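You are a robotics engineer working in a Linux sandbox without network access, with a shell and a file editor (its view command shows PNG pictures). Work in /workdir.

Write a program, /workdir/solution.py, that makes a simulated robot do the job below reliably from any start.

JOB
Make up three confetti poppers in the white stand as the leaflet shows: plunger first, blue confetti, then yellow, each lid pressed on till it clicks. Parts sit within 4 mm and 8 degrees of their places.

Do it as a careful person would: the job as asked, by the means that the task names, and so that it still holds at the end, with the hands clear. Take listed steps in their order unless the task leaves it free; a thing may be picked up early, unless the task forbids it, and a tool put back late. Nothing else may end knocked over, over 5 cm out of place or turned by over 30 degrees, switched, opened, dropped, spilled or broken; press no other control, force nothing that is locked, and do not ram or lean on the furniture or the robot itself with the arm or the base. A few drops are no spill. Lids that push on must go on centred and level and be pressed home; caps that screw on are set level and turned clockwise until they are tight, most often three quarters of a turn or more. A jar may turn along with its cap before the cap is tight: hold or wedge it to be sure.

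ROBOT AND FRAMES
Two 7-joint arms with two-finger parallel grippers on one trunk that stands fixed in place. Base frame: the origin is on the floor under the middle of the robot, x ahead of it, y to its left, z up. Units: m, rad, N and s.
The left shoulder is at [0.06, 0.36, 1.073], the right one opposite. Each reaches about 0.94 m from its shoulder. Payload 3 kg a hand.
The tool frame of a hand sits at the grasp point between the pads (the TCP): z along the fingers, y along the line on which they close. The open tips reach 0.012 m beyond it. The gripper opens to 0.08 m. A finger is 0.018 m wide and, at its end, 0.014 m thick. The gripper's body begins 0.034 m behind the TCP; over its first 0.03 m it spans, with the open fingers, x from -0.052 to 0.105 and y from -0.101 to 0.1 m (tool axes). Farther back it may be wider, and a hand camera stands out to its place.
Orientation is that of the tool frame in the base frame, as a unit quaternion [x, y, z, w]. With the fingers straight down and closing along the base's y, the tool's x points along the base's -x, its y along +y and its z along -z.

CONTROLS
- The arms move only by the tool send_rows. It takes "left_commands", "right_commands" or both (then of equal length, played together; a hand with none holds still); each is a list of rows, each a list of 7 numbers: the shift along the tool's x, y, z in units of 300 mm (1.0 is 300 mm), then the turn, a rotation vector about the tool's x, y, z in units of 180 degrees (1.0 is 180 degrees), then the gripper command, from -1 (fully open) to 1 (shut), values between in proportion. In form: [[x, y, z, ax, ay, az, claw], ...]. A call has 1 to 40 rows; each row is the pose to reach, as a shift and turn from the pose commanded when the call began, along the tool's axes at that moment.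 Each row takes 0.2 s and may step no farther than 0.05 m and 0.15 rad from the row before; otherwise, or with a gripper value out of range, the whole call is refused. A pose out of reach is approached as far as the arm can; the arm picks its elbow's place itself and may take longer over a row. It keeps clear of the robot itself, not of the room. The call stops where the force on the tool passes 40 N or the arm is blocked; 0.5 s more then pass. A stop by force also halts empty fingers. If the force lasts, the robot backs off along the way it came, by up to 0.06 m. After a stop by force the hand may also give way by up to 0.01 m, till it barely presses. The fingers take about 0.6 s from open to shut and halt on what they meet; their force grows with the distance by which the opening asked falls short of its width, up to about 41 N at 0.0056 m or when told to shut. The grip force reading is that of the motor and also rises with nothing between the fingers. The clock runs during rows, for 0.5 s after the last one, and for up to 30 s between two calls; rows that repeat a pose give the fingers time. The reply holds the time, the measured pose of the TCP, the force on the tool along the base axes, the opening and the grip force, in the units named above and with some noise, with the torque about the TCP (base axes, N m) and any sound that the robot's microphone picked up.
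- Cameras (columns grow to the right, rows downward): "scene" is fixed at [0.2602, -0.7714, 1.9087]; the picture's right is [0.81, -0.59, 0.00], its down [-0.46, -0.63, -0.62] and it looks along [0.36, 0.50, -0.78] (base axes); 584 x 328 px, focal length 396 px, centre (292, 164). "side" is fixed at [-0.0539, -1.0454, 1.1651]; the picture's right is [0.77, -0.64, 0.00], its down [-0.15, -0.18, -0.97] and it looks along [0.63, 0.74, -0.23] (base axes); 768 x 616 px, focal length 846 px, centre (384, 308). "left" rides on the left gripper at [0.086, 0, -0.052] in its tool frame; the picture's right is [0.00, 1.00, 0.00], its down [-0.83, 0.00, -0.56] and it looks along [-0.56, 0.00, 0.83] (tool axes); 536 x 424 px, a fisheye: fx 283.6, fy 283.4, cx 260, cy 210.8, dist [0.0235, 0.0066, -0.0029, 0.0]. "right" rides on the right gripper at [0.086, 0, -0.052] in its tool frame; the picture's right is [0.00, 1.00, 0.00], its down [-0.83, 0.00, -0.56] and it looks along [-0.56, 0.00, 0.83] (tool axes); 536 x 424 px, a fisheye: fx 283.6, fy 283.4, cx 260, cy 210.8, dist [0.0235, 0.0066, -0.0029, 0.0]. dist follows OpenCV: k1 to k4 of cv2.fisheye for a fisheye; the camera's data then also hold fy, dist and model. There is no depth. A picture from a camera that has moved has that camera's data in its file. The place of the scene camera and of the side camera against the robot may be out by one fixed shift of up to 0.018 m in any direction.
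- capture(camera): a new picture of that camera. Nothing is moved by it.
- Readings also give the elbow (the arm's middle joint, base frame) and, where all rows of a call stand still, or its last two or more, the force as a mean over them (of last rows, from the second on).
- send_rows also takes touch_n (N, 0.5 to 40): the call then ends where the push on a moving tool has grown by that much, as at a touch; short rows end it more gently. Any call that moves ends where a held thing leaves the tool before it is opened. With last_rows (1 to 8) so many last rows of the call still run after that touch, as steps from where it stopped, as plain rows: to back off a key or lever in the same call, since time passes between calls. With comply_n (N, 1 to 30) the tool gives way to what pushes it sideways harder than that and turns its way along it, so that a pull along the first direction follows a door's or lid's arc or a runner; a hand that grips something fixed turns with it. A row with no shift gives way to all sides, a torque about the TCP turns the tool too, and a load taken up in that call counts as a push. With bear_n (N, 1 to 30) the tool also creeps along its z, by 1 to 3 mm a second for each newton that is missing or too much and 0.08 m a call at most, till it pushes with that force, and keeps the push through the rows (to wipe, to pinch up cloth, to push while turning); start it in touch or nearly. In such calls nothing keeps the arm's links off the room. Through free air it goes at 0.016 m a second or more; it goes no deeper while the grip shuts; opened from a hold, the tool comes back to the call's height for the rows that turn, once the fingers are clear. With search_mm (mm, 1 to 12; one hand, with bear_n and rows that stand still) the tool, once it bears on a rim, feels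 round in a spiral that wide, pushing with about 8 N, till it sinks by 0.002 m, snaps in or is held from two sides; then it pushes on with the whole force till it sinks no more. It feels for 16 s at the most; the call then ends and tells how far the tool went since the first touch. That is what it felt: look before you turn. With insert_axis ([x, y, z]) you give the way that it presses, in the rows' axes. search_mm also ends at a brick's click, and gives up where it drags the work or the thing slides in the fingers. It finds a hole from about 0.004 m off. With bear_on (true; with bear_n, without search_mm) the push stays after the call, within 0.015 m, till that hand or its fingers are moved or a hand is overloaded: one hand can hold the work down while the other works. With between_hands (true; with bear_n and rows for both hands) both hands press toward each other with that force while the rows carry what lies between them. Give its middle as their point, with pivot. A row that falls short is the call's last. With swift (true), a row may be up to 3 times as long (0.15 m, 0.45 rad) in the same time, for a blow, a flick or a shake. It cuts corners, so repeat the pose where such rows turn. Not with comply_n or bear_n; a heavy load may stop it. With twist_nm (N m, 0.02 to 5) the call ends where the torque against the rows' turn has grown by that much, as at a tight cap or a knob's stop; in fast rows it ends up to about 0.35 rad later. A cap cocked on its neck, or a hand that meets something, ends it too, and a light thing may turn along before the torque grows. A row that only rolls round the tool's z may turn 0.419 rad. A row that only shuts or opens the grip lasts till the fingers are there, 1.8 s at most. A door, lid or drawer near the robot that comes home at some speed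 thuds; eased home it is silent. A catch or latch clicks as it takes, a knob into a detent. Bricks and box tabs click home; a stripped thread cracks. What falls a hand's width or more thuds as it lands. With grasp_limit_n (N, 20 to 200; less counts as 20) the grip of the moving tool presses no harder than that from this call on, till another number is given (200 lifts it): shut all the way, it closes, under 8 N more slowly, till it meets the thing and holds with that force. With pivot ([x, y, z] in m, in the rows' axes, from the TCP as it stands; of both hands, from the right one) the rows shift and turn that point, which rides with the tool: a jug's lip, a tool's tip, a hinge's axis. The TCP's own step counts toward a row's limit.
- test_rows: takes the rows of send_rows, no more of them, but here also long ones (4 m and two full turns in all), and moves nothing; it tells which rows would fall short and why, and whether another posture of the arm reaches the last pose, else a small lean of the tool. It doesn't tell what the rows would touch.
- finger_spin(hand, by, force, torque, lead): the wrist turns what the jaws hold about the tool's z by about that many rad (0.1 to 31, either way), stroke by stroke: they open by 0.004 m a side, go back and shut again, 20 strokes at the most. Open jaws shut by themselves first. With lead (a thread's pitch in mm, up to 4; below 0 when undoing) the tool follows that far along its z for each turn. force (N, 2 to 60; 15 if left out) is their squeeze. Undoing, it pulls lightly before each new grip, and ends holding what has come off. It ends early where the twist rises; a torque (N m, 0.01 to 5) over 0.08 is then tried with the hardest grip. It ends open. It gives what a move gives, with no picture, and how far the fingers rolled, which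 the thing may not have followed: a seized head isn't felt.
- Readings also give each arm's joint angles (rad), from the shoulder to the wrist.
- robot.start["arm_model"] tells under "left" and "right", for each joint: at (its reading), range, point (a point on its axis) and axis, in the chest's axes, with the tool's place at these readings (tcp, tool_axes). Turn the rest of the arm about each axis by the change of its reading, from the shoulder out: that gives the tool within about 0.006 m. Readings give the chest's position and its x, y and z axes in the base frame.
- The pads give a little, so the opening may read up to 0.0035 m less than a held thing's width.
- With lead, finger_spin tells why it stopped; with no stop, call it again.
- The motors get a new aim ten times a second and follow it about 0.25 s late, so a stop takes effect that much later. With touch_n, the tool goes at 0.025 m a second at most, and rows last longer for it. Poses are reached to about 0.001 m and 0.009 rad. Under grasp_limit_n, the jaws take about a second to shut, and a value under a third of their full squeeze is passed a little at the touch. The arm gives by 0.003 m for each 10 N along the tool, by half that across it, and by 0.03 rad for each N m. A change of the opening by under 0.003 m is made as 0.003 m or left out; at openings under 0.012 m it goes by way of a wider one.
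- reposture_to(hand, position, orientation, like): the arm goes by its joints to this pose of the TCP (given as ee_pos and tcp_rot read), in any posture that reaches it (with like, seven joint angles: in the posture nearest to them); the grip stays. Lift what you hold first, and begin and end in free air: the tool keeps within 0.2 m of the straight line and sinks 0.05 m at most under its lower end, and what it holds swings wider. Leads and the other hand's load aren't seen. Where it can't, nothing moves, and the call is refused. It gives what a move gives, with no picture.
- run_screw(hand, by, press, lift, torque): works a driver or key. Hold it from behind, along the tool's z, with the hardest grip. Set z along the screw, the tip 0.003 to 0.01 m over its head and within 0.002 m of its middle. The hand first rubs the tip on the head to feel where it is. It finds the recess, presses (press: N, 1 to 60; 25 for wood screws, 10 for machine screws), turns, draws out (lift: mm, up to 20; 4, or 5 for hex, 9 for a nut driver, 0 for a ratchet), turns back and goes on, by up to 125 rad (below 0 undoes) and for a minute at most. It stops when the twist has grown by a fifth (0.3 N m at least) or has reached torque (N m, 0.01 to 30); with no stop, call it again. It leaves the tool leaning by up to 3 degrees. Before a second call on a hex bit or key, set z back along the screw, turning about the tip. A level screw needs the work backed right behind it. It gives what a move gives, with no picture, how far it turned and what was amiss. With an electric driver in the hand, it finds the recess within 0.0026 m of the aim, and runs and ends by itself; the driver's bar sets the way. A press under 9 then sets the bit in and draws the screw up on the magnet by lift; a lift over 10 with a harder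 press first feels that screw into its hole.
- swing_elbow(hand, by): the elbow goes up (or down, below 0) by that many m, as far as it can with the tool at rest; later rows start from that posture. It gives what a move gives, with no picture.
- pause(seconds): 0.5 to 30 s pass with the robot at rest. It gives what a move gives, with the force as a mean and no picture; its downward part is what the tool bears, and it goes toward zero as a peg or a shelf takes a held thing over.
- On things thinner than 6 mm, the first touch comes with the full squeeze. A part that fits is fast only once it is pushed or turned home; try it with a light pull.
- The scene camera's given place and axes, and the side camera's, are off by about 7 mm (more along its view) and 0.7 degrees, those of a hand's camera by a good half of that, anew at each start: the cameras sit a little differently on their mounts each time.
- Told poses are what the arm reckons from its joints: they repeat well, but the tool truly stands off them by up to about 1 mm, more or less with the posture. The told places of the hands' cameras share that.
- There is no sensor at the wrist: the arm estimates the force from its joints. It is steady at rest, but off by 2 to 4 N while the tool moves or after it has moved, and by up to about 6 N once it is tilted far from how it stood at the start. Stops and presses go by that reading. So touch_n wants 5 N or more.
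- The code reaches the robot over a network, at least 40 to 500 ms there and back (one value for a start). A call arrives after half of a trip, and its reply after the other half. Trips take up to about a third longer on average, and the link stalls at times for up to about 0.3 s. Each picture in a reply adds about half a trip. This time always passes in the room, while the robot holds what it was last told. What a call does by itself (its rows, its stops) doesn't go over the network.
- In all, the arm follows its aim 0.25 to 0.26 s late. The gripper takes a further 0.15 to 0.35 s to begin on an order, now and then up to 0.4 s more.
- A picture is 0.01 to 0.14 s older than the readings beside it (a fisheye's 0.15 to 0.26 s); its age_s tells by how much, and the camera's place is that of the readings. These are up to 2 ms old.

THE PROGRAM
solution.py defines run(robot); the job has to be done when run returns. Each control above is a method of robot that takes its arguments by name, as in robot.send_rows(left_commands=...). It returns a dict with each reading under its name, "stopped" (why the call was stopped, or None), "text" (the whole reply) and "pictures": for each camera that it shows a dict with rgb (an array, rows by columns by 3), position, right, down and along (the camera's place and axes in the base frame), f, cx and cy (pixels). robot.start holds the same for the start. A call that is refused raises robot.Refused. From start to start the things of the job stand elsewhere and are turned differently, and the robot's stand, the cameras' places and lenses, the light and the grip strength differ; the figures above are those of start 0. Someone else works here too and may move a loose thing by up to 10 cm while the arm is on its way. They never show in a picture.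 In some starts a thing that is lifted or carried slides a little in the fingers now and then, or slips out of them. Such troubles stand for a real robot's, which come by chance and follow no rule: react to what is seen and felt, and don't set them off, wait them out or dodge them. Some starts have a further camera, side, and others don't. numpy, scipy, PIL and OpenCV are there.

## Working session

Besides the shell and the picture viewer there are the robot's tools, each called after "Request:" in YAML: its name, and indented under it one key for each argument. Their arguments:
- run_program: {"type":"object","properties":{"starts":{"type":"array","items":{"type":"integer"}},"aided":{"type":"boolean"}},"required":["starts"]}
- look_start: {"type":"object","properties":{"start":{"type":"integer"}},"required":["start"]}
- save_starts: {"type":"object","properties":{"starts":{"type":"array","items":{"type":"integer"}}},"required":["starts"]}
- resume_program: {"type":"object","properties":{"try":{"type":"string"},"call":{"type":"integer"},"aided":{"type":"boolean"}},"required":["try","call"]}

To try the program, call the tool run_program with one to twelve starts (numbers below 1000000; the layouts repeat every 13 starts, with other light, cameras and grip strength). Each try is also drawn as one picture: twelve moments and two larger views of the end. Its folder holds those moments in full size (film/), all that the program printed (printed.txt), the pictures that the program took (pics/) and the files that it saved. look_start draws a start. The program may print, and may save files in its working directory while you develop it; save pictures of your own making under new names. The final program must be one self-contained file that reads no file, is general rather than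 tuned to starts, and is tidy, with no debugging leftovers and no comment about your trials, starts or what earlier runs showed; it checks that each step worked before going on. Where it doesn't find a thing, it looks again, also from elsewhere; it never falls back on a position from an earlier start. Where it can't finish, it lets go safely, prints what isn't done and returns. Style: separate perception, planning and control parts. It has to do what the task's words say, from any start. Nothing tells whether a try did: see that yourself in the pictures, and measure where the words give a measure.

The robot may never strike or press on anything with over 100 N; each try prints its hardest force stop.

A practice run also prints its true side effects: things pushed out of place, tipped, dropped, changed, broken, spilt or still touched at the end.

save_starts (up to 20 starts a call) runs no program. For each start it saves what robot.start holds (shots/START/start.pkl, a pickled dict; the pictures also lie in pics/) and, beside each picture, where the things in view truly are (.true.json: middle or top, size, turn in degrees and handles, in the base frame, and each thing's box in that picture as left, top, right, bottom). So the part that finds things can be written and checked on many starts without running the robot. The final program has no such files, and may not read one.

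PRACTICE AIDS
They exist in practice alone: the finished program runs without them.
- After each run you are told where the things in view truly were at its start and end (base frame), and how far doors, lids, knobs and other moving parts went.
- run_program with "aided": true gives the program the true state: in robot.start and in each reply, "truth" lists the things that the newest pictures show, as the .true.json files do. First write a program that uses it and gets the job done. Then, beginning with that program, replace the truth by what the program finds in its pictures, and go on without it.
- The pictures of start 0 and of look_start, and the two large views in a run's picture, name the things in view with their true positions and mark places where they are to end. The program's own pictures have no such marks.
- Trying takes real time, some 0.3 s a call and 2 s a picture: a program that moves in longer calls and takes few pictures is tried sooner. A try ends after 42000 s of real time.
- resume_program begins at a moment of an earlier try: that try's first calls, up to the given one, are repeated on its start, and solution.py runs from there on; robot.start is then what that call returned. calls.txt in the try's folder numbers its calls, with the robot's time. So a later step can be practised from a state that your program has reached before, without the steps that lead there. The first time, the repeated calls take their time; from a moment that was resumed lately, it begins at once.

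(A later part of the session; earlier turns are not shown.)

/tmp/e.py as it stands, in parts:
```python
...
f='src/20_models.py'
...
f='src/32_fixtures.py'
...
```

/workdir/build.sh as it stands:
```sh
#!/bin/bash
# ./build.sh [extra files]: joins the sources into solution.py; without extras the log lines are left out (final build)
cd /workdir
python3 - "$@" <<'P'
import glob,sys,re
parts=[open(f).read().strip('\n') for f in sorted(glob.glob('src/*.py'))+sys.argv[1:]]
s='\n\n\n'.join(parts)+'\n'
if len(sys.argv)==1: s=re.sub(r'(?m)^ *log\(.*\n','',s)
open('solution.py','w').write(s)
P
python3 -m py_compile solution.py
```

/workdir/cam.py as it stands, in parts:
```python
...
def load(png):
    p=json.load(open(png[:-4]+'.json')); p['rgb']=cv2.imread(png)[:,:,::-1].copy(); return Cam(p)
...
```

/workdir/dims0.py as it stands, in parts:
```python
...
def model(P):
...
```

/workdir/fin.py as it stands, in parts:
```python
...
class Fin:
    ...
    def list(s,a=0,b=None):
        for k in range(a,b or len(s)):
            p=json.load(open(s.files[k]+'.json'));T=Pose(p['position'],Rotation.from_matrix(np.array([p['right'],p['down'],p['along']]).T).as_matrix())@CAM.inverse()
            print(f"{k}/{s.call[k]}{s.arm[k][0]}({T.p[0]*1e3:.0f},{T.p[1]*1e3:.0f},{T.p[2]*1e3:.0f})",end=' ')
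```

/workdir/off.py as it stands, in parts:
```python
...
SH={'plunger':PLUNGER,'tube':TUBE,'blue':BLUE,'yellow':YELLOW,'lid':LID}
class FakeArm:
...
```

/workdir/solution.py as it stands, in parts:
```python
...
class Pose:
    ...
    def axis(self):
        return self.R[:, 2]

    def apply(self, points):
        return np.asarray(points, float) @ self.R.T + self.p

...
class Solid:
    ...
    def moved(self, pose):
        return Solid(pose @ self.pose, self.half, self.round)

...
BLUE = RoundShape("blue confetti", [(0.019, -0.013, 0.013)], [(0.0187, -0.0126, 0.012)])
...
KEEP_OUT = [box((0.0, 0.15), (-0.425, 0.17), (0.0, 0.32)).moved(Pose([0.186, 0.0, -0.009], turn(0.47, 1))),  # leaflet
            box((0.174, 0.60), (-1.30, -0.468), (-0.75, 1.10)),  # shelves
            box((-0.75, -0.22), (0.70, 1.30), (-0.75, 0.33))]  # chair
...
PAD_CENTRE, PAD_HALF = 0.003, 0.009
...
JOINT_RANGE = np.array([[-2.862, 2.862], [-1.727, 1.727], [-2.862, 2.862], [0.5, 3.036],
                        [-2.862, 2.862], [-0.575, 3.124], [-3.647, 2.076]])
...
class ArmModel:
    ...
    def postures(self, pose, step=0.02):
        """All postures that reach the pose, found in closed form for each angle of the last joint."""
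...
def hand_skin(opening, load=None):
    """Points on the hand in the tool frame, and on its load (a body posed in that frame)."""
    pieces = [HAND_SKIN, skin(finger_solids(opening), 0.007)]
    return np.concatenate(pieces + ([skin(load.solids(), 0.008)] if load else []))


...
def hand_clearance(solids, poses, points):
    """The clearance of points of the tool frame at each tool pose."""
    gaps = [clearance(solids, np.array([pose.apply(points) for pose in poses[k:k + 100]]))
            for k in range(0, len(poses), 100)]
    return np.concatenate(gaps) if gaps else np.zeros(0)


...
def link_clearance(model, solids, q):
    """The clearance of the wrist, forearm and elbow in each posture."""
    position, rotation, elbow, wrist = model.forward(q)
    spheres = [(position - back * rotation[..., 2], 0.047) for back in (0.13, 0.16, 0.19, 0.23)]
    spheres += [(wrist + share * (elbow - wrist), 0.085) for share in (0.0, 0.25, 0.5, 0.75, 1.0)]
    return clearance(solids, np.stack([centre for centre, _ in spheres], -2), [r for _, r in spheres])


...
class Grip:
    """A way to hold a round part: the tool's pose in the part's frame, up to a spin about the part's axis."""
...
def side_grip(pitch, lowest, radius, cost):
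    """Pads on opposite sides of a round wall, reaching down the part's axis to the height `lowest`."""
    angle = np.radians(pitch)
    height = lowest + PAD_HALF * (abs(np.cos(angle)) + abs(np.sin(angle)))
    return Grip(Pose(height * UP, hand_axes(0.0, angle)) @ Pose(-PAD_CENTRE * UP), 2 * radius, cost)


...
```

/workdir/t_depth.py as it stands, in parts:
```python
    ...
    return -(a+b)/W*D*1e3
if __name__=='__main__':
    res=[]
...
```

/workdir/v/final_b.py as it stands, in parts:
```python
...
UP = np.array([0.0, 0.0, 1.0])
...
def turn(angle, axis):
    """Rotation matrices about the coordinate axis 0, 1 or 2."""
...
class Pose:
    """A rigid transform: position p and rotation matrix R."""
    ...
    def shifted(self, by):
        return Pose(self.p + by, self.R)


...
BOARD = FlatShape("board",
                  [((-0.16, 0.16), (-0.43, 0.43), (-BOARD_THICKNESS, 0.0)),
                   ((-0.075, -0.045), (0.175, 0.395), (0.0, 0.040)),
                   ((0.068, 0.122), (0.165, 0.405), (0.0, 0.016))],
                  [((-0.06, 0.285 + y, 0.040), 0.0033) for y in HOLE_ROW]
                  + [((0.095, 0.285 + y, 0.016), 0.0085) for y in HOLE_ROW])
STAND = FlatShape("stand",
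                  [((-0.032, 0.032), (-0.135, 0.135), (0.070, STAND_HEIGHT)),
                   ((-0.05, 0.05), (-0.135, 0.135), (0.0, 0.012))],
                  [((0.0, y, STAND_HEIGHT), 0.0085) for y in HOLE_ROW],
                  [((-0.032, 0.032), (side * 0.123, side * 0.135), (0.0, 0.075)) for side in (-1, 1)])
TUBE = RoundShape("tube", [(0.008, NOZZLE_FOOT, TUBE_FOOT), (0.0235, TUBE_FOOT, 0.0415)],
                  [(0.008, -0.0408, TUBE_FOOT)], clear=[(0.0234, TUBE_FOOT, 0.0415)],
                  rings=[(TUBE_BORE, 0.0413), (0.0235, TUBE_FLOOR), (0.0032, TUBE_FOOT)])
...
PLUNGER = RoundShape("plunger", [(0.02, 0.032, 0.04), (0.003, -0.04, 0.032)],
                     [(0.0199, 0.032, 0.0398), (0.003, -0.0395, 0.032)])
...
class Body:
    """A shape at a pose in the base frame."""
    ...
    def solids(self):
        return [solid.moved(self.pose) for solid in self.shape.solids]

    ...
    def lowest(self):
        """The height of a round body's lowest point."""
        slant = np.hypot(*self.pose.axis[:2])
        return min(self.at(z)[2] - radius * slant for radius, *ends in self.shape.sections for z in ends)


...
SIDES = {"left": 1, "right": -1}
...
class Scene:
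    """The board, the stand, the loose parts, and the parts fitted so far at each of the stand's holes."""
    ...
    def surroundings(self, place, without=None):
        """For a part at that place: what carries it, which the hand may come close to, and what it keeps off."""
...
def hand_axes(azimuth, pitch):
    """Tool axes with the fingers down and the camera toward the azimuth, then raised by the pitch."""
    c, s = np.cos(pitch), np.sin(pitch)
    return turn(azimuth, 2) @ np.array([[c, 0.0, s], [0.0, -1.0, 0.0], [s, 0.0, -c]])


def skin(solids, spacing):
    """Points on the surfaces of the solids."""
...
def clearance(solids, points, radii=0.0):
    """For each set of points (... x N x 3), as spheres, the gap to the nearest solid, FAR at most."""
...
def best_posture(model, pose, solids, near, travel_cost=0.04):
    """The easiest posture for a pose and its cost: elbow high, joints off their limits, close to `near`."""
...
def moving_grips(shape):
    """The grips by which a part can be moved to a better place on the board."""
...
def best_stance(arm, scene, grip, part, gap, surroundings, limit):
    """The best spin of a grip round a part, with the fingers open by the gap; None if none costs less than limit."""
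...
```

```bash
cd /workdir && cat off.py; cat src/60_control.py
```

```text
from solution import *
import solution
if not hasattr(solution,"log"): solution.log=lambda *a:None
import pickle,time,sys,json,glob
np.set_printoptions(precision=4,suppress=True,linewidth=200)
def mkview(p,m): return View(p,m,Pose(*p['tool']),p['opening'])
def survey(s):
    d=pickle.load(open(f'data/survey{s}.pkl','rb'));out={}
    for n in d:
        m=Mount();out[n]=[mkview(p,m) for p in d[n]]
    return out
def truth(s):
    th={}
    for f in glob.glob(f'shots/{s}/pics/*.true.json'):
        for t in json.load(open(f))['things']: th[(t['name'],tuple(t['centre']))]=t
    return list(th.values())
def overlay(v,bodies,blockers=(),k=1,crop=None):
    im=cv2.resize(v.rgb[:,:,::-1].astype(np.uint8),None,fx=k,fy=k,interpolation=cv2.INTER_CUBIC)
    for b in bodies:
        for u in v.project(visible_outline(b,v,blockers)[0]):
            u=(u+0.5)*k-0.5;cv2.circle(im,(int(u[0]*16),int(u[1]*16)),12,(0,0,255),-1,cv2.LINE_AA,4)
    if crop is not None:
        c=v.project(crop[0])*k;im=cv2.getRectSubPix(im,(crop[1],crop[1]),(float(round(c[0])),float(round(c[1]))))
    return im
def sheet(ims,cols,f='v/a.png'):
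    ims=list(ims)
    while len(ims)%cols: ims.append(np.zeros_like(ims[0]))
    cv2.imwrite(f,np.vstack([np.hstack(ims[k:k+cols]) for k in range(0,len(ims),cols)]))
def scene(s):
    V=survey(s);c=pickle.load(open('data/cal.pkl','rb'))[s]
    for n in V: V[n][0].mount.pose=Pose(*c[n])
    for n in V: V[n][0].mount.white=white_of(Body(STAND,Pose(*c['stand'])),V[n])
    return V,Body(BOARD,Pose(*c['board'])),Body(STAND,Pose(*c['stand']))
def centres(s,key): return [np.array(t['centre']) for t in truth(s) if key in t['name']]
SH={'plunger':PLUNGER,'tube':TUBE,'blue':BLUE,'yellow':YELLOW,'lid':LID}
class FakeArm:
    def __init__(self,name,start):
        self.name=name;self.model=ArmModel(name,start);self.joints=np.array(start[name+'_joint angles'])
def world(s):
    c=pickle.load(open('data/cal.pkl','rb'))[s];sc=Scene(Body(BOARD,Pose(*c['board'])),Body(STAND,Pose(*c['stand'])))
    sc.loose=[Body(SH[k],Pose(p,R)) for k,p,R in pickle.load(open(f'data/parts{s}.pkl','rb'))]
    for b in sc.loose:
        if b.shape in TINTS: b.pose.p[2]+=0.0015
    st=pickle.load(open(f'shots/{s}/start.pkl','rb'))
    return sc,[FakeArm(n,st) for n in SIDES]
def desc(t):
    if t is None: return 'None'
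    def az(T): return f'{np.degrees(np.arctan2(T.R[1,0],T.R[0,0])):.0f}/{np.degrees(np.arccos(-T.axis[2])):.0f}'
    return f'{t.arm.name[0]} p{np.degrees(np.arctan2(t.grip.hold.R[2,0],-t.grip.hold.R[2,2])):.0f} {az(t.pick.tool)}>{az(t.place.tool)} c{t.pick.cost:.1f}+{t.place.cost:.1f}'
BYNAME={s.name:s for s in ASSEMBLY}
def rec(run):
    R=pickle.load(open(glob.glob(f'runs/{run}*/rec.pkl')[0],'rb'));ms={}
    for n,(p,w) in R['mounts'].items():
        ms[n]=Mount();ms[n].pose=Pose(*p);ms[n].white=w
    class Views:
        mounts=ms;log=R['log'];raw=R['views']
        def __len__(s): return len(R['views'])
        def __getitem__(s,k):
            p=dict(R['views'][k]);p['rgb']=cv2.imdecode(p['jpg'],1);v=mkview(p,ms[p['arm']]);v.arm=p['arm']
            v.scene=Scene(Body(BOARD,Pose(*p['board'])),Body(STAND,Pose(*p['stand'])))
            v.scene.loose=[Body(BYNAME[n],Pose(*q)) for n,q in p['loose']];v.scene.poppers=[[BYNAME[n] for n in x] for x in p['poppers']]
            v.load=p['load'] and Body(BYNAME[p['load'][0]],Pose(*p['load'][1]));v.force=p['force']
            return v
    return Views()
def label(im,t):
    im=np.ascontiguousarray(im);cv2.putText(im,str(t),(4,16),0,0.55,(0,255,255),1,cv2.LINE_AA);return im
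def pic(v): return v.rgb[:,:,::-1].astype(np.uint8)
def zoom(v,body,centre,size=(150,250),k=3,gain=1.0,dots=True):
    c=v.project(centre);im=cv2.getRectSubPix(v.rgb[:,:,::-1].copy(),size,(float(round(c[0])),float(round(c[1]))))
    im=np.clip((im-im.mean())*gain+128,0,255) if gain!=1 else im
    im=cv2.resize(im,None,fx=k,fy=k,interpolation=cv2.INTER_CUBIC).clip(0,255).astype(np.uint8)
    o=np.round(c)-(np.array(size)-1)/2
    for b in (body if dots else []):
        for u in v.project(visible_outline(b,v,[])[0]):
            u=(u-o+0.5)*k-0.5;cv2.circle(im,(int(u[0]*16),int(u[1]*16)),14,(0,0,255),-1,cv2.LINE_AA,4)
    return im
def held(v,load=None): 
    l=load or v.load;return Body(l.shape,v.tool@l.pose)
def state(run,k):
    "scene and arms as they were at view k"
    R=rec(run);st=pickle.load(open('shots/0/start.pkl','rb'));arms=[FakeArm(n,st) for n in SIDES];sc=R[k].scene
    for a in arms:
        a.joints=best_posture(a.model,Pose([0.42,0.45*a.model.side,1.08],hand_axes(np.pi,0.0)),[],a.joints)[0]
        if a.name==R.raw[k]['arm']: a.joints=R.raw[k]['joints']
    return R,sc,arms
# ---------------------------------------------------------------- control

GRIP_FORCE, TOUCH_FORCE = 20, 7


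class StepFailed(Exception):
    """A step did not work; the text says why."""


class Arm:
    """One arm: its latest readings, what it holds, and its elementary moves."""

    def __init__(self, robot, name):
        self.robot, self.name = robot, name
        self.model = ArmModel(name, robot.start)
        self.mount = Mount()
        self.offset = np.zeros(3)
        self.claw = -1.0
        self.load, self.load_width = None, 0.0
        self.clicks = 0
        self.read(robot.start)

    def correct(self, by):
        """From now on, the places that the arm tells are shifted by this much."""
        self.offset, self.model.shoulder, self.pose = self.offset + by, self.model.shoulder + by, self.pose.shifted(by)

    def read(self, reply):
        axes = Rotation.from_quat(reply[self.name + "_tcp_rot"]).as_matrix()
        self.pose = Pose(reply[self.name + "_ee_pos"] + self.offset, axes)
        self.joints = np.array(reply[self.name + "_joint angles"])
        self.force = np.array(reply[self.name + "_contact_force"])
        self.opening = reply[self.name + "_opening"]
        self.clicks += any(sound in str(reply.get("heard")) for sound in ("snap", "click"))
        if self.load and self.opening < self.load_width - 0.003:
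            self.load = None
            raise StepFailed("it left the fingers")
        return reply

    def rest(self, seconds=0.5):
        return self.read(self.robot.pause(seconds=seconds))

    def look(self):
        """A picture taken at rest."""
        self.rest()
        picture = self.robot.capture(camera=self.name)["pictures"][self.name]
        return View({**picture, "position": picture["position"] + self.offset}, self.mount, self.pose, self.opening)

    def send(self, steps, **options):
        """Plays rows, each a shift (m) and a rotation vector (rad) in the tool's axes."""
        rows = [[*(step[:3] / 0.3).tolist(), *(step[3:] / np.pi).tolist(), self.claw] for step in steps]
        try:
            return self.read(self.robot.send_rows(**{self.name + "_commands": rows}, **options))
        except self.robot.Refused as refusal:
            raise StepFailed(f"a move of the {self.name} arm was refused ({refusal})") from refusal

    def slide(self, target, speed=0.1, **options):
        """Goes straight toward a pose close by; returns how far from it the tool ends."""
        change = self.pose.inverse() @ target
        step = np.append(change.p, to_rotvec(change.R))
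        count = max(np.linalg.norm(step[:3]) / (0.2 * speed), np.linalg.norm(step[3:]) / 0.06)
        count = int(np.clip(np.ceil(count), 1, 40))
        self.send([step * (k + 1) / count for k in range(count)], **options)
        return np.linalg.norm(self.pose.p - target.p)

    def feel(self, target, speed=0.025):
        """Like slide, but a touch ends it."""
        return self.slide(target, speed, touch_n=TOUCH_FORCE)

    def approach(self, target, speed=0.025):
        """Feels its way to a pose where nothing should be in the way."""
        if self.feel(target, speed) > 0.003 and self.feel(target, speed / 2) > 0.003:
            raise StepFailed(f"something is in the way of the {self.name} hand")

    def press(self, force, floor):
        """Pushes down in small steps till a click is heard, the force is reached or the tool is at the floor."""
        self.rest()
        clicks, unloaded, height, sent = self.clicks, self.force[2], self.pose.p[2], 0.0
        down = np.append(-UP @ self.pose.R, np.zeros(3))
        while self.clicks == clicks and self.force[2] - unloaded < force and self.pose.p[2] > floor and sent < 0.05:
            if self.send([down * 0.0025 * share for share in (0.5, 1.0, 1.0)])["stopped"]:
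                return self.clicks > clicks
            sent += 0.0025
            log('    press', (self.pose.p[2] - floor) * 1e3, self.force[2] - unloaded, self.opening)
        self.send([-down * (sent - height + self.pose.p[2]) * share for share in (0.25, 0.5, 0.75, 1.0)])
        return self.clicks > clicks

    def set_opening(self, width, **options):
        self.claw = float(np.clip(1 - 2 * width / FULL_OPENING, -1, 1))
        self.send([np.zeros(6)], **options)

    def grasp(self, load, width):
        """Closes on a part (posed in the tool frame) of that width."""
        self.set_opening(0.0, grasp_limit_n=GRIP_FORCE)
        self.rest()
        log('  gripped', self.opening, width)
        if not max(width - 0.0045, 0.0015) < self.opening < width + 0.003:
            raise StepFailed("the fingers didn't close on it")
        self.load, self.load_width = load, self.opening

    def release(self):
        self.load = None
        self.set_opening(self.opening + 2 * RELEASE_GAP + 0.002)
        self.rest()

    def let_go(self):
        """Opens the fingers if they are shut; a load is first lowered till it bears."""
        if self.load:
            self.feel(self.pose.shifted(-0.25 * UP))
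        if self.claw == 1.0:
            self.release()

    def withdraw(self, solids):
        """Goes straight up till the hand and its load are clear of the solids."""
        points = self.pose.apply(hand_skin(self.opening, self.load))
        if clearance(solids, points) < 0.008:
            start = self.pose
            self.slide(start.shifted(0.015 * UP), 0.04)
            self.slide(start.shifted(rise_clear(solids, points) * UP))

    def reposture(self, posture):
        """One move straight in joint space; False if the robot refuses it."""
        tool = self.model.tool(posture).shifted(-self.offset)
        try:
            reply = self.read(self.robot.reposture_to(hand=self.name, position=tool.p.tolist(), like=posture.tolist(),
                                                      orientation=Rotation.from_matrix(tool.R).as_quat().tolist()))
        except self.robot.Refused:
            log('   REFUSED')
            return False
        if reply["stopped"]:
            raise StepFailed(f"the {self.name} arm was stopped on its way ({reply['stopped']})")
        return True

    def swing(self, posture):
        """Goes straight in joint space, in stretches that keep to the planned way; a load is carried in short ones."""
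        start = self.joints
        way = self.model.forward(np.linspace(start, posture, 12))[0]
        length, angle = np.linalg.norm(np.diff(way, axis=0), axis=1).sum(), np.abs(posture - start).max()
        count = int(max(angle / 0.7, length / 0.07) if self.load else angle / 1.3) + 1
        done, stops = 0.0, [k / count for k in range(count, 0, -1)]
        while stops:
            if self.reposture(start + stops[-1] * (posture - start)):
                done = stops.pop()
            elif (stops[-1] - done) * angle > 0.1:
                stops.append((done + stops[-1]) / 2)
            else:
                raise StepFailed(f"the {self.name} arm can't take a posture")

    def travel(self, posture, solids):
        """Goes to a posture by a route that clears the solids."""
        route = plan_route(self.model, solids, hand_skin(self.opening, self.load), self.joints, posture)
        if route is None:
            raise StepFailed(f"the {self.name} arm has no clear way")
        for q in route:
            self.swing(q)

    def go(self, pose, solids):
        """Travels to a pose; False if it is out of reach or there is no clear way to it."""
        points = hand_skin(self.opening, self.load)
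        posture, _ = best_posture(self.model, pose, solids, self.joints, travel_cost=0.15)
        if posture is None or hand_clearance(solids, [pose], points)[0] < 0.004:
            return False
        route = plan_route(self.model, solids, points, self.joints, posture)
        for q in route or ():
            self.swing(q)
        return route is not None
```

```bash
cd /workdir && export OMP_NUM_THREADS=1 && cat > t_dead.py <<'P'
from off import *
def mk(by,fill=(TUBE,PLUNGER)):
    sc=Scene(Body(BOARD,Pose([.75,by,.749])),Body(STAND,Pose([.8,by,.749])));sc.poppers=[list(fill) for _ in range(3)]
    st=pickle.load(open('shots/0/start.pkl','rb'));arms=[FakeArm(n,st) for n in SIDES]
    for a in arms: a.joints=best_posture(a.model,Pose([0.42,0.45*a.model.side,1.08],hand_axes(np.pi,0.0)),[],a.joints)[0]
    return sc,arms
def put(sc,shape,x,y,tilt=0,az=0):
    pose=Pose([x,y,0],turn(np.radians(az),2)@turn(tilt,1));pose=pose.shifted(-Body(shape,pose).lowest()*UP)
    if abs(x)>.16+shape.radius or abs(y)>.43+shape.radius: pose=pose.shifted(-0.009*UP)
    p=Body(shape,sc.board.pose@pose);sc.loose=[p];return p
def pickable(sc,arms,p,grips):
    at=sc.surroundings(p,without=p)
    for g in sorted(grips,key=lambda g:g.cost):
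        for a in arms:
            s=best_stance(a,sc,g,p,0.004,at,14.0)
            if s: return a,g,s
if __name__=='__main__':
    by=float(sys.argv[1]);shape=SH[sys.argv[2]];tilt=np.radians(float(sys.argv[3]));az=float(sys.argv[4])
    sc,arms=mk(by);ys=np.arange(.22,-.44,-.02)
    print('      '+''.join(f'{abs(y)*100:02.0f} ' for y in ys))
    for x in np.arange(.16,-.19,-.02):
        o=f'{x:5.2f} '
        for y in ys:
            p=put(sc,shape,x,y,tilt,az);obst=sc.surroundings(p,without=p)[1]
            if clearance(obst[3:],skin(p.solids(),0.005))<0: o+=' # ';continue
            r=pickable(sc,arms[::-1],p,moving_grips(shape))
            o+=' X ' if r is None else ' . '
        print(o,flush=True)
P
time python3 t_dead.py 0.02 blue 0 0; nproc
```

```text
      22 20 18 16 14 12 10 08 06 04 02 00 02 04 06 08 10 12 14 16 18 20 22 24 26 28 30 32 34 36 38 40 42 
 0.16  .  .  X  X  X  X  X  X  X  X  X  X  X  X  X  X  X  X  X  X  X  X  .  .  .  .  .  .  .  .  .  .  . 
 0.14  #  #  #  X  X  X  X  X  X  X  X  X  X  X  X  X  X  X  X  X  X  .  .  .  .  .  .  .  .  .  .  .  . 
 0.12  #  #  #  #  X  X  X  X  X  X  X  X  X  X  X  X  X  X  X  X  .  .  .  .  .  .  .  .  .  .  .  .  . 
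 0.10  #  #  #  #  #  #  #  #  #  #  #  #  #  #  #  #  #  #  #  .  .  .  .  .  .  .  .  .  .  .  .  .  . 
 0.08  #  #  #  #  #  #  #  #  #  #  #  #  #  #  #  #  #  #  #  .  .  .  .  .  .  .  .  .  .  .  .  .  . 
 0.06  #  #  #  #  #  #  #  #  #  #  #  #  #  #  #  #  #  #  #  .  .  .  .  .  .  .  .  .  .  .  .  .  . 
 0.04  .  X  X  X  #  #  #  #  #  #  #  #  #  #  #  #  #  #  #  .  .  .  .  .  .  .  .  .  .  .  .  .  . 
 0.02  .  .  X  X  #  #  #  #  #  #  #  #  #  #  #  #  #  #  #  .  .  .  .  .  .  .  .  .  .  .  .  .  . 
 0.00  .  .  .  X  #  #  #  #  #  #  #  #  #  #  #  #  #  #  #  .  .  .  .  .  .  .  .  .  .  .  .  .  . 
-0.02  .  .  .  .  .  .  X  X  .  .  .  .  .  .  .  .  .  .  .  .  .  .  .  .  .  .  .  .  .  .  .  .  . 
-0.04  #  #  #  #  .  .  .  .  .  .  .  .  .  .  .  .  .  .  .  .  .  .  .  .  .  .  .  .  .  .  .  .  . 
-0.06  #  #  #  #  .  .  .  .  .  .  .  .  .  .  .  .  .  .  .  .  .  .  .  .  .  .  .  .  .  .  .  .  . 
-0.08  #  #  #  #  .  .  .  .  .  .  .  .  .  .  .  .  .  .  .  .  .  .  .  .  .  .  .  .  .  .  .  .  . 
-0.10  .  .  .  .  .  .  .  .  .  .  .  .  .  .  .  .  .  .  .  .  .  .  .  .  .  .  .  .  .  .  .  .  . 
-0.12  .  .  .  .  .  .  .  .  .  .  .  .  .  .  .  .  .  .  .  .  .  .  .  .  .  .  .  .  .  .  .  .  . 
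-0.14  .  .  .  .  .  .  .  .  .  .  .  .  .  .  .  .  .  .  .  .  .  .  .  .  .  .  .  .  .  .  .  .  . 
-0.16  .  .  .  .  .  .  .  .  .  .  .  .  .  .  .  .  .  .  .  .  .  .  .  .  .  .  .  .  .  .  .  .  . 
-0.18  .  .  .  .  .  .  .  .  .  .  .  .  .  .  .  .  .  .  .  .  .  .  .  .  .  .  .  .  .  .  .  .  . 
1
real	0m21.424s
user	0m20.680s
sys	0m0.672s
```

```bash
cd /workdir && export OMP_NUM_THREADS=1 && cat > t_dead2.py <<'P'
from t_dead import *
import solution as S
def feasible(sc,arms,p,grips,gap=0.003,need=0.0025,margin=0.13,spins=np.radians(np.arange(0,360,5)),op=None):
    ground,obst=sc.surroundings(p,without=p);n=0;best=None
    for g in grips:
        pts=hand_skin(min(g.width+2*gap,0.08) if op is None else op)
        for a in arms:
            tools=[p.pose@Pose(R=turn(s,2))@g.hold for s in spins]
            tools=[t for t in tools if t.axis[2]<0.05 and np.linalg.norm(t.p-0.207*t.axis-a.model.shoulder)<0.81]
            tools=list(itertools.compress(tools,hand_clearance(ground,tools,pts)>0.0005))
            tools=list(itertools.compress(tools,hand_clearance(obst,tools,pts)>need))
            for t in tools:
                q=a.model.postures(t);q=q[np.minimum(q-JOINT_RANGE[:,0],JOINT_RANGE[:,1]-q).min(1)>margin]
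                if len(q) and link_clearance(a.model,ground+obst,q).max()>0.008: return a.name,g,t
def rolled(pitch,roll,lowest,r):
    g=side_grip(pitch,lowest,r,0);c=g.hold.apply([0,0,PAD_CENTRE])
    return Grip(Pose(c,g.hold.R@turn(np.radians(roll),0))@Pose(-PAD_CENTRE*UP),2*r,0)
def show(title,f,by=.02,tilt=0,az=0):
    print(title);sc,arms=mk(by);ys=np.arange(.20,-.25,-.02)
    print('      '+''.join(f'{abs(y)*100:02.0f} ' for y in ys))
    for x in (.16,.14,.12):
        o=f'{x:5.2f} '
        for y in ys:
            p=put(sc,BLUE,x,y,tilt,az);obst=sc.surroundings(p,without=p)[1]
            if clearance(obst[3:],skin(p.solids(),0.005))<0: o+=' # ';continue
            r=f(sc,arms[::-1],p);o+=' X ' if r is None else ' . '
        print(o,flush=True)
if __name__=='__main__':
    G=moving_grips(BLUE)
    show('fine spins',lambda sc,a,p:feasible(sc,a,p,G))
    G2=[side_grip(pitch,lo,BLUE.radius,0) for pitch in range(-60,91,5) for lo in (-0.008,0.002)]
    show('all pitches, high',lambda sc,a,p:feasible(sc,a,p,G2))
    show('+margin .06',lambda sc,a,p:feasible(sc,a,p,G2,margin=0.06))
    G3=[rolled(pitch,roll,0.0,BLUE.radius) for pitch in range(-60,91,10) for roll in (-20,-10,10,20)]
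    show('rolled',lambda sc,a,p:feasible(sc,a,p,G3,gap=0.005))
    old=S.KEEP_OUT[0];S.KEEP_OUT[0]=old.moved(Pose([0.02,0,0]))
    show('leaflet +2cm',lambda sc,a,p:feasible(sc,a,p,G2))
    S.KEEP_OUT[0]=old
P
time python3 t_dead2.py
```

```text
fine spins
      20 18 16 14 12 10 08 06 04 02 00 02 04 06 08 10 12 14 16 18 20 22 24 
 0.16  .  X  X  X  X  X  X  X  X  X  X  X  X  X  X  X  X  X  X  X  .  .  . 
 0.14  #  #  X  X  X  X  X  X  X  X  X  X  X  X  X  X  X  X  X  X  .  .  . 
 0.12  #  #  #  X  X  X  X  X  X  X  X  X  X  X  X  X  X  X  X  .  .  .  . 
all pitches, high
      20 18 16 14 12 10 08 06 04 02 00 02 04 06 08 10 12 14 16 18 20 22 24 
 0.16  .  .  X  X  X  X  X  X  X  X  X  X  X  X  X  X  X  X  X  X  .  .  . 
 0.14  #  #  X  X  X  X  X  X  X  X  X  X  X  X  X  X  X  X  X  .  .  .  . 
 0.12  #  #  #  X  X  X  X  X  X  X  X  X  X  X  X  X  X  X  X  .  .  .  . 
+margin .06
      20 18 16 14 12 10 08 06 04 02 00 02 04 06 08 10 12 14 16 18 20 22 24 
 0.16  .  .  X  X  X  X  X  X  X  X  X  X  X  X  X  X  X  X  X  X  .  .  . 
 0.14  #  #  X  X  X  X  X  X  X  X  X  X  X  X  X  X  X  X  X  .  .  .  . 
 0.12  #  #  #  X  X  X  X  X  X  X  X  X  X  X  X  X  X  X  X  .  .  .  . 
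rolled
      20 18 16 14 12 10 08 06 04 02 00 02 04 06 08 10 12 14 16 18 20 22 24 
 0.16  .  .  X  X  X  X  X  X  X  X  X  X  X  X  X  X  X  X  X  .  .  .  . 
 0.14  #  #  .  X  X  X  X  X  X  X  X  X  X  X  X  X  X  X  .  .  .  .  . 
 0.12  #  #  #  X  X  X  X  X  X  X  X  X  X  X  X  X  X  X  .  .  .  .  . 
leaflet +2cm
      20 18 16 14 12 10 08 06 04 02 00 02 04 06 08 10 12 14 16 18 20 22 24 
 0.16  .  .  X  X  X  X  X  X  X  X  X  X  X  X  X  X  X  X  X  X  .  .  . 
 0.14  #  #  X  X  X  X  X  X  X  X  X  X  X  X  X  X  X  X  X  .  .  .  . 
 0.12  #  #  #  X  X  X  X  X  X  X  X  X  X  X  X  X  X  X  .  .  .  .  . 
real	1m48.147s
user	1m43.270s
sys	0m4.848s
```

```bash
cd /workdir && export OMP_NUM_THREADS=1 && cat > t_dead3.py <<'P'
from t_dead import *
def rolled(g,roll):
    c=g.hold@Pose(PAD_CENTRE*UP)
    return Grip(c@Pose(R=turn(np.radians(roll),0))@Pose(-PAD_CENTRE*UP),g.width,g.cost+abs(roll)/20)
by=float(sys.argv[1]);shape=SH[sys.argv[2]];tilt=np.radians(float(sys.argv[3]));y0,y1=map(float,sys.argv[4:6])
sc,arms=mk(by,(TUBE,) if shape is not TUBE else ());ys=np.arange(y0,y1,-.03)
if shape is TUBE: sc.poppers[0]=[TUBE]
azs=range(0,360 if shape in (TUBE,PLUNGER) else 180,45) if tilt>0.1 else [0]
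G=moving_grips(shape);G2=[rolled(g,r) for g in G for r in (-20,-10,10,20)]
print('      '+''.join(f'{y*100:<6.0f}' for y in ys))
for x in np.arange(.16,-.19,-.03):
    o=f'{x:5.2f} '
    for y in ys:
        n=d=e=0
        for az in azs:
            p=put(sc,shape,x,y,tilt,az);obst=sc.surroundings(p,without=p)[1]
            if clearance(obst[3:],skin(p.solids(),0.005))<0: continue
            n+=1
            if pickable(sc,arms,p,G) is None:
                d+=1;e+=pickable(sc,arms,p,G2) is None
        o+='#     ' if not n else '.     ' if not d else f'{e}/{d}/{n} '
    print(o,flush=True)
P
time python3 t_dead3.py 0.02 blue 90 0.1 -0.47; time python3 t_dead3.py 0.02 lid 0 0.1 -0.47
```

```text
      10    7     4     1     -2    -5    -8    -11   -14   -17   -20   -23   -26   -29   -32   -35   -38   -41   -44   
 0.16 4/4/4 4/4/4 4/4/4 4/4/4 4/4/4 4/4/4 4/4/4 4/4/4 4/4/4 4/4/4 4/4/4 2/3/4 1/3/4 1/3/4 1/3/4 1/3/4 2/3/4 2/3/4 2/3/4 
 0.13 4/4/4 4/4/4 4/4/4 4/4/4 4/4/4 4/4/4 4/4/4 4/4/4 4/4/4 4/4/4 2/4/4 2/3/4 1/1/4 1/1/4 1/1/4 1/1/4 2/2/4 2/2/4 0/1/4 
 0.10 #     #     #     #     #     #     #     #     #     3/3/4 2/3/4 1/2/4 .     .     .     .     .     .     .     
 0.07 #     #     #     #     #     #     #     #     #     2/3/4 1/1/4 1/1/4 .     .     .     .     .     .     .     
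 0.04 #     #     #     #     #     #     #     #     #     2/2/4 1/1/4 1/1/4 .     .     .     .     .     .     .     
 0.01 #     #     #     #     #     #     #     #     #     1/2/4 0/2/4 0/1/4 .     .     .     .     .     .     .     
-0.02 1/1/2 1/1/2 1/1/2 1/1/2 1/1/2 1/1/2 1/1/2 1/1/2 1/2/4 1/1/4 0/1/4 .     .     .     .     .     .     .     .     
-0.05 1/2/4 1/3/4 1/3/4 1/3/4 1/3/4 1/3/4 1/2/4 1/2/4 0/2/4 0/1/4 .     .     .     .     .     .     .     .     .     
-0.08 1/1/4 1/1/4 1/1/4 1/1/4 1/1/4 1/1/4 1/1/4 1/1/4 .     .     .     .     .     .     .     .     .     .     .     
-0.11 .     .     .     .     .     .     .     .     .     .     .     .     .     .     .     .     .     .     .     
-0.14 .     .     .     .     .     .     .     .     .     .     .     .     .     .     .     .     .     .     .     
-0.17 .     .     .     .     .     .     .     .     .     .     .     .     .     .     .     .     .     .     .     
      10    7     4     1     -2    -5    -8    -11   -14   -17   -20   -23   -26   -29   -32   -35   -38   -41   -44   
 0.16 1/1/1 1/1/1 1/1/1 1/1/1 1/1/1 1/1/1 1/1/1 1/1/1 1/1/1 1/1/1 1/1/1 .     .     .     .     .     .     .     .     
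 0.13 1/1/1 1/1/1 1/1/1 1/1/1 1/1/1 1/1/1 1/1/1 1/1/1 1/1/1 1/1/1 .     .     .     .     .     .     .     .     .     
 0.10 #     #     #     #     #     #     #     #     #     .     .     .     .     .     .     .     .     .     .     
 0.07 #     #     #     #     #     #     #     #     #     .     .     .     .     .     .     .     .     .     .     
 0.04 #     #     #     #     #     #     #     #     #     .     .     .     .     .     .     .     .     .     .     
 0.01 #     #     #     #     #     #     #     #     #     .     .     .     .     .     .     .     .     .     .     
-0.02 #     #     #     #     #     #     #     #     #     .     .     .     .     .     .     .     .     .     .     
-0.05 .     .     .     .     .     .     .     .     .     .     .     .     .     .     .     .     .     .     .     
-0.08 .     .     .     .     .     .     .     .     .     .     .     .     .     .     .     .     .     .     .     
-0.11 .     .     .     .     .     .     .     .     .     .     .     .     .     .     .     .     .     .     .     
-0.14 .     .     .     .     .     .     .     .     .     .     .     .     .     .     .     .     .     .     .     
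-0.17 .     .     .     .     .     .     .     .     .     .     .     .     .     .     .     .     .     .     .     
real	1m37.030s
user	1m32.606s
sys	0m4.404s

real	0m10.088s
user	0m9.929s
sys	0m0.156s
```

```bash
cd /workdir && export OMP_NUM_THREADS=1 && time timeout 560 python3 t_dead3.py 0.02 plunger 76.7 0.55 -0.1
```

```text
      55    52    49    46    43    40    37    34    31    28    25    22    19    16    13    10    7     4     1     -2    -5    -8    
 0.16 2/2/8 2/2/8 1/2/8 1/2/8 0/1/8 .     .     .     .     .     1/1/4 1/1/4 1/2/4 5/6/6 8/8/8 8/8/8 8/8/8 8/8/8 8/8/8 8/8/8 8/8/8 8/8/8 
 0.13 0/2/8 0/1/8 .     .     .     0/1/3 #     #     #     #     #     #     .     1/3/3 3/3/3 4/4/4 4/4/4 4/4/4 4/4/4 4/4/4 4/4/4 4/4/4 
 0.10 .     .     .     .     .     #     #     #     #     #     #     #     #     0/1/2 #     #     #     #     #     #     #     #     
 0.07 .     .     .     .     .     #     #     #     #     #     #     #     #     .     #     #     #     #     #     #     #     #     
 0.04 .     .     .     .     .     .     .     .     .     .     .     .     1/1/3 .     #     #     #     #     #     #     #     #     
 0.01 .     .     .     .     .     .     .     .     .     .     .     .     0/2/8 0/3/4 #     #     #     #     #     #     #     #     
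-0.02 .     .     .     .     .     .     .     .     .     .     .     .     .     0/1/5 0/1/4 0/1/2 .     .     .     .     .     .     
-0.05 .     .     .     .     .     .     #     #     #     #     #     #     #     1/2/4 0/1/8 1/2/8 1/1/8 .     0/1/8 0/1/8 .     .     
-0.08 .     .     .     .     .     .     0/1/1 #     #     #     #     #     .     .     .     .     .     .     .     .     .     .     
-0.11 .     .     .     .     .     .     .     .     .     .     .     .     .     .     .     .     .     .     .     .     .     .     
-0.14 .     .     .     .     .     .     .     .     .     .     .     .     .     .     .     .     .     .     .     .     .     .     
-0.17 .     .     .     .     .     .     .     .     .     .     .     .     .     .     .     .     .     .     .     .     .     .     
real	0m51.226s
user	0m51.186s
sys	0m0.036s
```

```bash
cd /workdir && export OMP_NUM_THREADS=1 && cat > t_dead4.py <<'P'
from t_dead2 import *
def touch(sc,arms,p):
    G=[]
    for pitch in range(-70,71,10):
        for roll in (-45,-30,-15,0,15,30,45):
            R=hand_axes(0,np.radians(pitch))@turn(np.radians(roll),0)
            c=np.array([[x,y,0.012] for x in (-.009,.009) for y in (-.0145,.0145)]);low=c[np.argmin((c@R.T)[:,2])]
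            G.append(Grip(Pose(np.array([0,0,.013])-R@low,R),0.0,0))
    return feasible(sc,arms,p,G,op=0.0,spins=np.radians(np.arange(0,360,10)))
show('touch',touch)
show('touch',touch,by=-0.03)
show('touch',touch,by=0.1)
P
time python3 t_dead4.py
```

```text
touch
      20 18 16 14 12 10 08 06 04 02 00 02 04 06 08 10 12 14 16 18 20 22 24 
 0.16  .  .  .  .  X  X  X  X  X  X  X  X  X  X  X  X  X  X  .  .  .  .  . 
 0.14  #  #  .  .  X  X  X  X  X  X  X  X  X  X  X  X  X  .  .  .  .  .  . 
 0.12  #  #  #  .  X  X  X  X  X  X  X  X  X  X  X  X  X  .  .  .  .  .  . 
touch
      20 18 16 14 12 10 08 06 04 02 00 02 04 06 08 10 12 14 16 18 20 22 24 
 0.16  .  .  .  X  X  X  X  X  X  X  X  X  X  X  X  X  X  .  .  .  .  .  . 
 0.14  #  #  .  .  X  X  X  X  X  X  X  X  X  X  X  X  X  .  .  .  .  .  . 
 0.12  #  #  #  .  X  X  X  X  X  X  X  X  X  X  X  X  X  .  .  .  .  .  . 
touch
      20 18 16 14 12 10 08 06 04 02 00 02 04 06 08 10 12 14 16 18 20 22 24 
 0.16  .  .  .  .  .  X  X  X  X  X  X  X  X  X  X  X  X  X  X  X  .  .  . 
 0.14  #  #  .  .  X  X  X  X  X  X  X  X  X  X  X  X  X  X  X  .  .  .  . 
 0.12  #  #  #  .  X  X  X  X  X  X  X  X  X  X  X  X  X  .  .  .  .  .  . 
real	1m1.482s
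user	1m1.441s
sys	0m0.016s
```

```bash
cd /workdir && cat src/36_closeup.py; cat mkres.py; grep -n "" runs/022_start63/calls.txt | sed -n '1,3p'; grep -c "" runs/022_start63/calls.txt
```

```text
# ---------------------------------------------------------------- perception: close looks

def refit(body, views, blockers, shift=0.002, twist=0.04):
    """A round body moved a little to agree with new views, and its support there."""
    fitted = Body(body.shape, body.pose)
    align({fitted: free_prior(body, shift, twist)}, views, blockers, (6, 4, 3, 2, 1.5))
    return fitted, evidence(fitted, views, blockers)


def rested(body, board):
    """The body set at its nearest resting tilt on what lies under it, the board or the bench."""
    axis = body.pose.axis
    tilt = min(RESTING_TILTS[body.shape], key=lambda tilt: abs(tilt - angle_between(axis, UP)))
    level = np.sin(tilt) * unit(axis * [1, 1, 0]) + np.cos(tilt) * UP
    pose = Pose(body.pose.p, least_turn(axis, level) @ body.pose.R)
    over_board = (np.abs(board.pose.local(pose.p)) < BOARD.solids[0].half + 0.012)[:2].all()
    ground = board.pose.p[2] - (0.0 if over_board else BOARD_THICKNESS)
    return Body(body.shape, pose.shifted((ground - Body(body.shape, pose).lowest()) * UP))


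def is_at_rest(body, board):
    """Whether the body lies, or very nearly so, as it would on level ground."""
    level = rested(body, board).pose
    return (np.linalg.norm(level.p - body.pose.p) < 0.004
            and angle_between(level.axis, body.pose.axis) < (0.12 if body.shape in TINTS else 0.06))


def lift_if_sunk(body, board):
    """Raises a resting body that seems to lie a little way inside the ground."""
    if is_at_rest(body, board):
        body.pose = body.pose.shifted(max(rested(body, board).pose.p[2] - body.pose.p[2], 0.0) * UP)


def shifted_onto_edges(body, views, blockers):
    shifts = shift_grid(0.009, 0.001)
    merit = edge_support(body, views, blockers, shifts) - 10.0 * np.linalg.norm(shifts, axis=1)
    return Body(body.shape, body.pose.shifted(shifts[merit.argmax()]))


def sight_part(part, views, board, blockers):
    """A loose part where the views show it: at rest on level ground, unless they speak for another height or tilt."""
    free, support = refit(shifted_onto_edges(part, views, blockers), views, blockers)
    level = shifted_onto_edges(rested(part, board), views, blockers)
    align({level: Prior(level.pose, [0.003, 0.003, 5e-5], [1e-3, 1e-3, 0.04])}, views, blockers, (6, 4, 3, 2, 1.5))
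    return level if evidence(level, views, blockers) > support - (0.08 if is_at_rest(part, board) else 0.0) else free


def refit_level(body, views, blockers, shift=0.002):
    fitted = Body(body.shape, body.pose)
    align({fitted: level_prior(body, shift, 0.001)}, views, blockers, (5, 4, 3, 2, 1.5))
    return fitted, edge_support(fitted, views, blockers)


def match_load(load, views, slides, angles):
    """A held part aligned to views in the tool frame, from the best of these slides and turns between the pads."""
    shifts = (slides[:, None] + shift_grid(0.002, 0.001, [(0.0, 1.0, 0.0)])).reshape(-1, 3)
    ranked = []
    for angle in np.radians(angles):
        pose = Pose(PAD_CENTRE * UP, turn(angle, 1)) @ Pose(-PAD_CENTRE * UP) @ load.pose
        merit = edge_support(Body(load.shape, pose), views, (), shifts)
        merit -= 0.2 * abs(angle) + 3.0 * np.linalg.norm(shifts, axis=1)
        ranked.append((merit.max(), Body(load.shape, pose.shifted(shifts[merit.argmax()]))))
    fitted = max(ranked, key=lambda item: item[0])[1]
    align({fitted: Prior(fitted.pose, 0.001, [0.005, 0.008, 0.005])}, views, (), (4, 3, 2, 1.5, 1.5))
    return fitted, edge_support(fitted, views)


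class Hold:
    """Where a part lies between the fingers (a body in the tool frame), and which way was down when it was taken."""

    def __init__(self, load, tool):
        self.load, self.down = load, -UP @ tool.R

    def fit(self, views):
        """The part as the views show it, its support, and whether it has slid.

        One camera tells depth poorly: a slide needs good evidence, and more still unless gravity explains it.
        """
        downs = unit(np.linspace(self.down, -UP @ views[-1].tool.R, 5) * [1, 0, 1])
        views = [view.in_tool_frame() for view in views]
        sinking = (downs[:, None] * np.arange(0.002, 0.018, 0.001)[:, None]).reshape(-1, 3)
        awry = shift_grid(0.003 * (self.load.shape is PLUNGER), 0.0005, [self.load.pose.axis])
        fits = [match_load(self.load, views, slides, [0]) for slides in (np.zeros((1, 3)), awry, sinking)]
        fits.append(match_load(self.load, views, shift_grid(0.014, 0.002, np.eye(3)[[0, 2]]), range(-30, 31, 3)))
        best = np.argmax([support - doubt for (_, support), doubt in zip(fits, (0.0, 0.01, 0.09, 0.2))])
        log('    fit', *[f'{s:.2f}' + fmt((b.pose.p - self.load.pose.p)[[0, 2]] * 1e3) for b, s in fits])
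        return (*fits[best], best > 1)


def has_colour(body, views):
    """Whether the top of a coloured part shows its colour; a white one has none to show."""
    top = body.at(body.shape.top) + shift_grid(0.008, 0.004)
    return (body.shape not in TINTS
            or np.mean([sample(likeness(view, body.shape), view.project(top)) for view in views]) > 127)


def is_seated(body, views, blockers):
    """Whether the views show the part at its seat, rather than higher up or not at all."""
    heights, shifts = np.arange(-0.002, 0.04, 0.002), shift_grid(0.002, 0.001)
    if body.shape is PLUNGER:  # its disc is faint in the tube, but its stem hangs in plain sight under the stand
        log('    seated', edge_support(Body(STEM, body.pose), views, blockers, shifts).max())
        return edge_support(Body(STEM, body.pose), views, blockers, shifts).max() > 0.1
    if body.shape in (BLUE, YELLOW):  # a stack has play in its tube
        shifts = shift_grid(0.0035, 0.0007)
    support = [edge_support(Body(body.shape, body.pose.shifted(height * UP)), views, blockers, shifts).max()
               for height in heights]
    log('    seated', max(support), heights[np.argmax(support)], has_colour(body, views), max(support[:6]) - max(support[6:]))
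    return heights[np.argmax(support)] < 0.009 and max(support) > 0.25 and has_colour(body, views)


def find_perched(shape, rim, views, blockers):
    """The part, if the views show one, that has stayed on or in the mouth of a tube instead of going down."""
    top = rim + 0.014 * UP
    guesses = [Body(shape, Pose(top - shape.top * axis, frame_along(axis))) for axis in directions((0, 8, 16, 24), 12)]
    support, body = best_fits(guesses, views, blockers, shift_grid(0.012, 0.002, np.eye(3)), keep=4)[0]
    log('    perched', support, (body.at(shape.top) - rim) * 1e3, np.degrees(np.arccos(body.pose.axis[2])))
    return [body] if support > 0.4 and has_colour(body, views) else []
"python3 mkres.py BY POPPERS BODY : builds a practice solution.py for resume_program"
import sys,pickle,subprocess
st=pickle.load(open('shots/0/start.pkl','rb'));am={n:{'point':[list(map(float,st['arm_model'][n]['point'][0]))]} for n in ('left','right')}
open('ex/res.py','w').write(f'''def run(robot):
    global find_board
    r=Counted(robot);r.start=dict(robot.pause(seconds=0.5));r.start['arm_model']={am}
    r.start['pictures']={{n:robot.capture(camera=n)['pictures'][n] for n in SIDES}}
    keep=find_board;find_board=lambda v:Body(BOARD,Pose([0.75,{sys.argv[1]},0.749]))
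    try:
        job=Job(r);JOB.append(job);find_board=keep;scene=job.scene
        scene.stand=Body(STAND,Pose([0.8,{sys.argv[1]},0.749]));scene.poppers=[list(ASSEMBLY[:k]) for k in {sys.argv[2]}]
        job.lookout.get_bearings()
        globals().update(job=job,scene=scene);exec(open_body,globals())
        job.finish()
    except Exception: log(traceback.format_exc()[-900:])
    dump()
open_body={sys.argv[3]!r}
''')
subprocess.run('./build.sh ex/dev.py ex/res.py',shell=True)
1:1 1.9 s reposture_to
2:2 3.0 s send_rows
3:3 5.2 s reposture_to
1164
```

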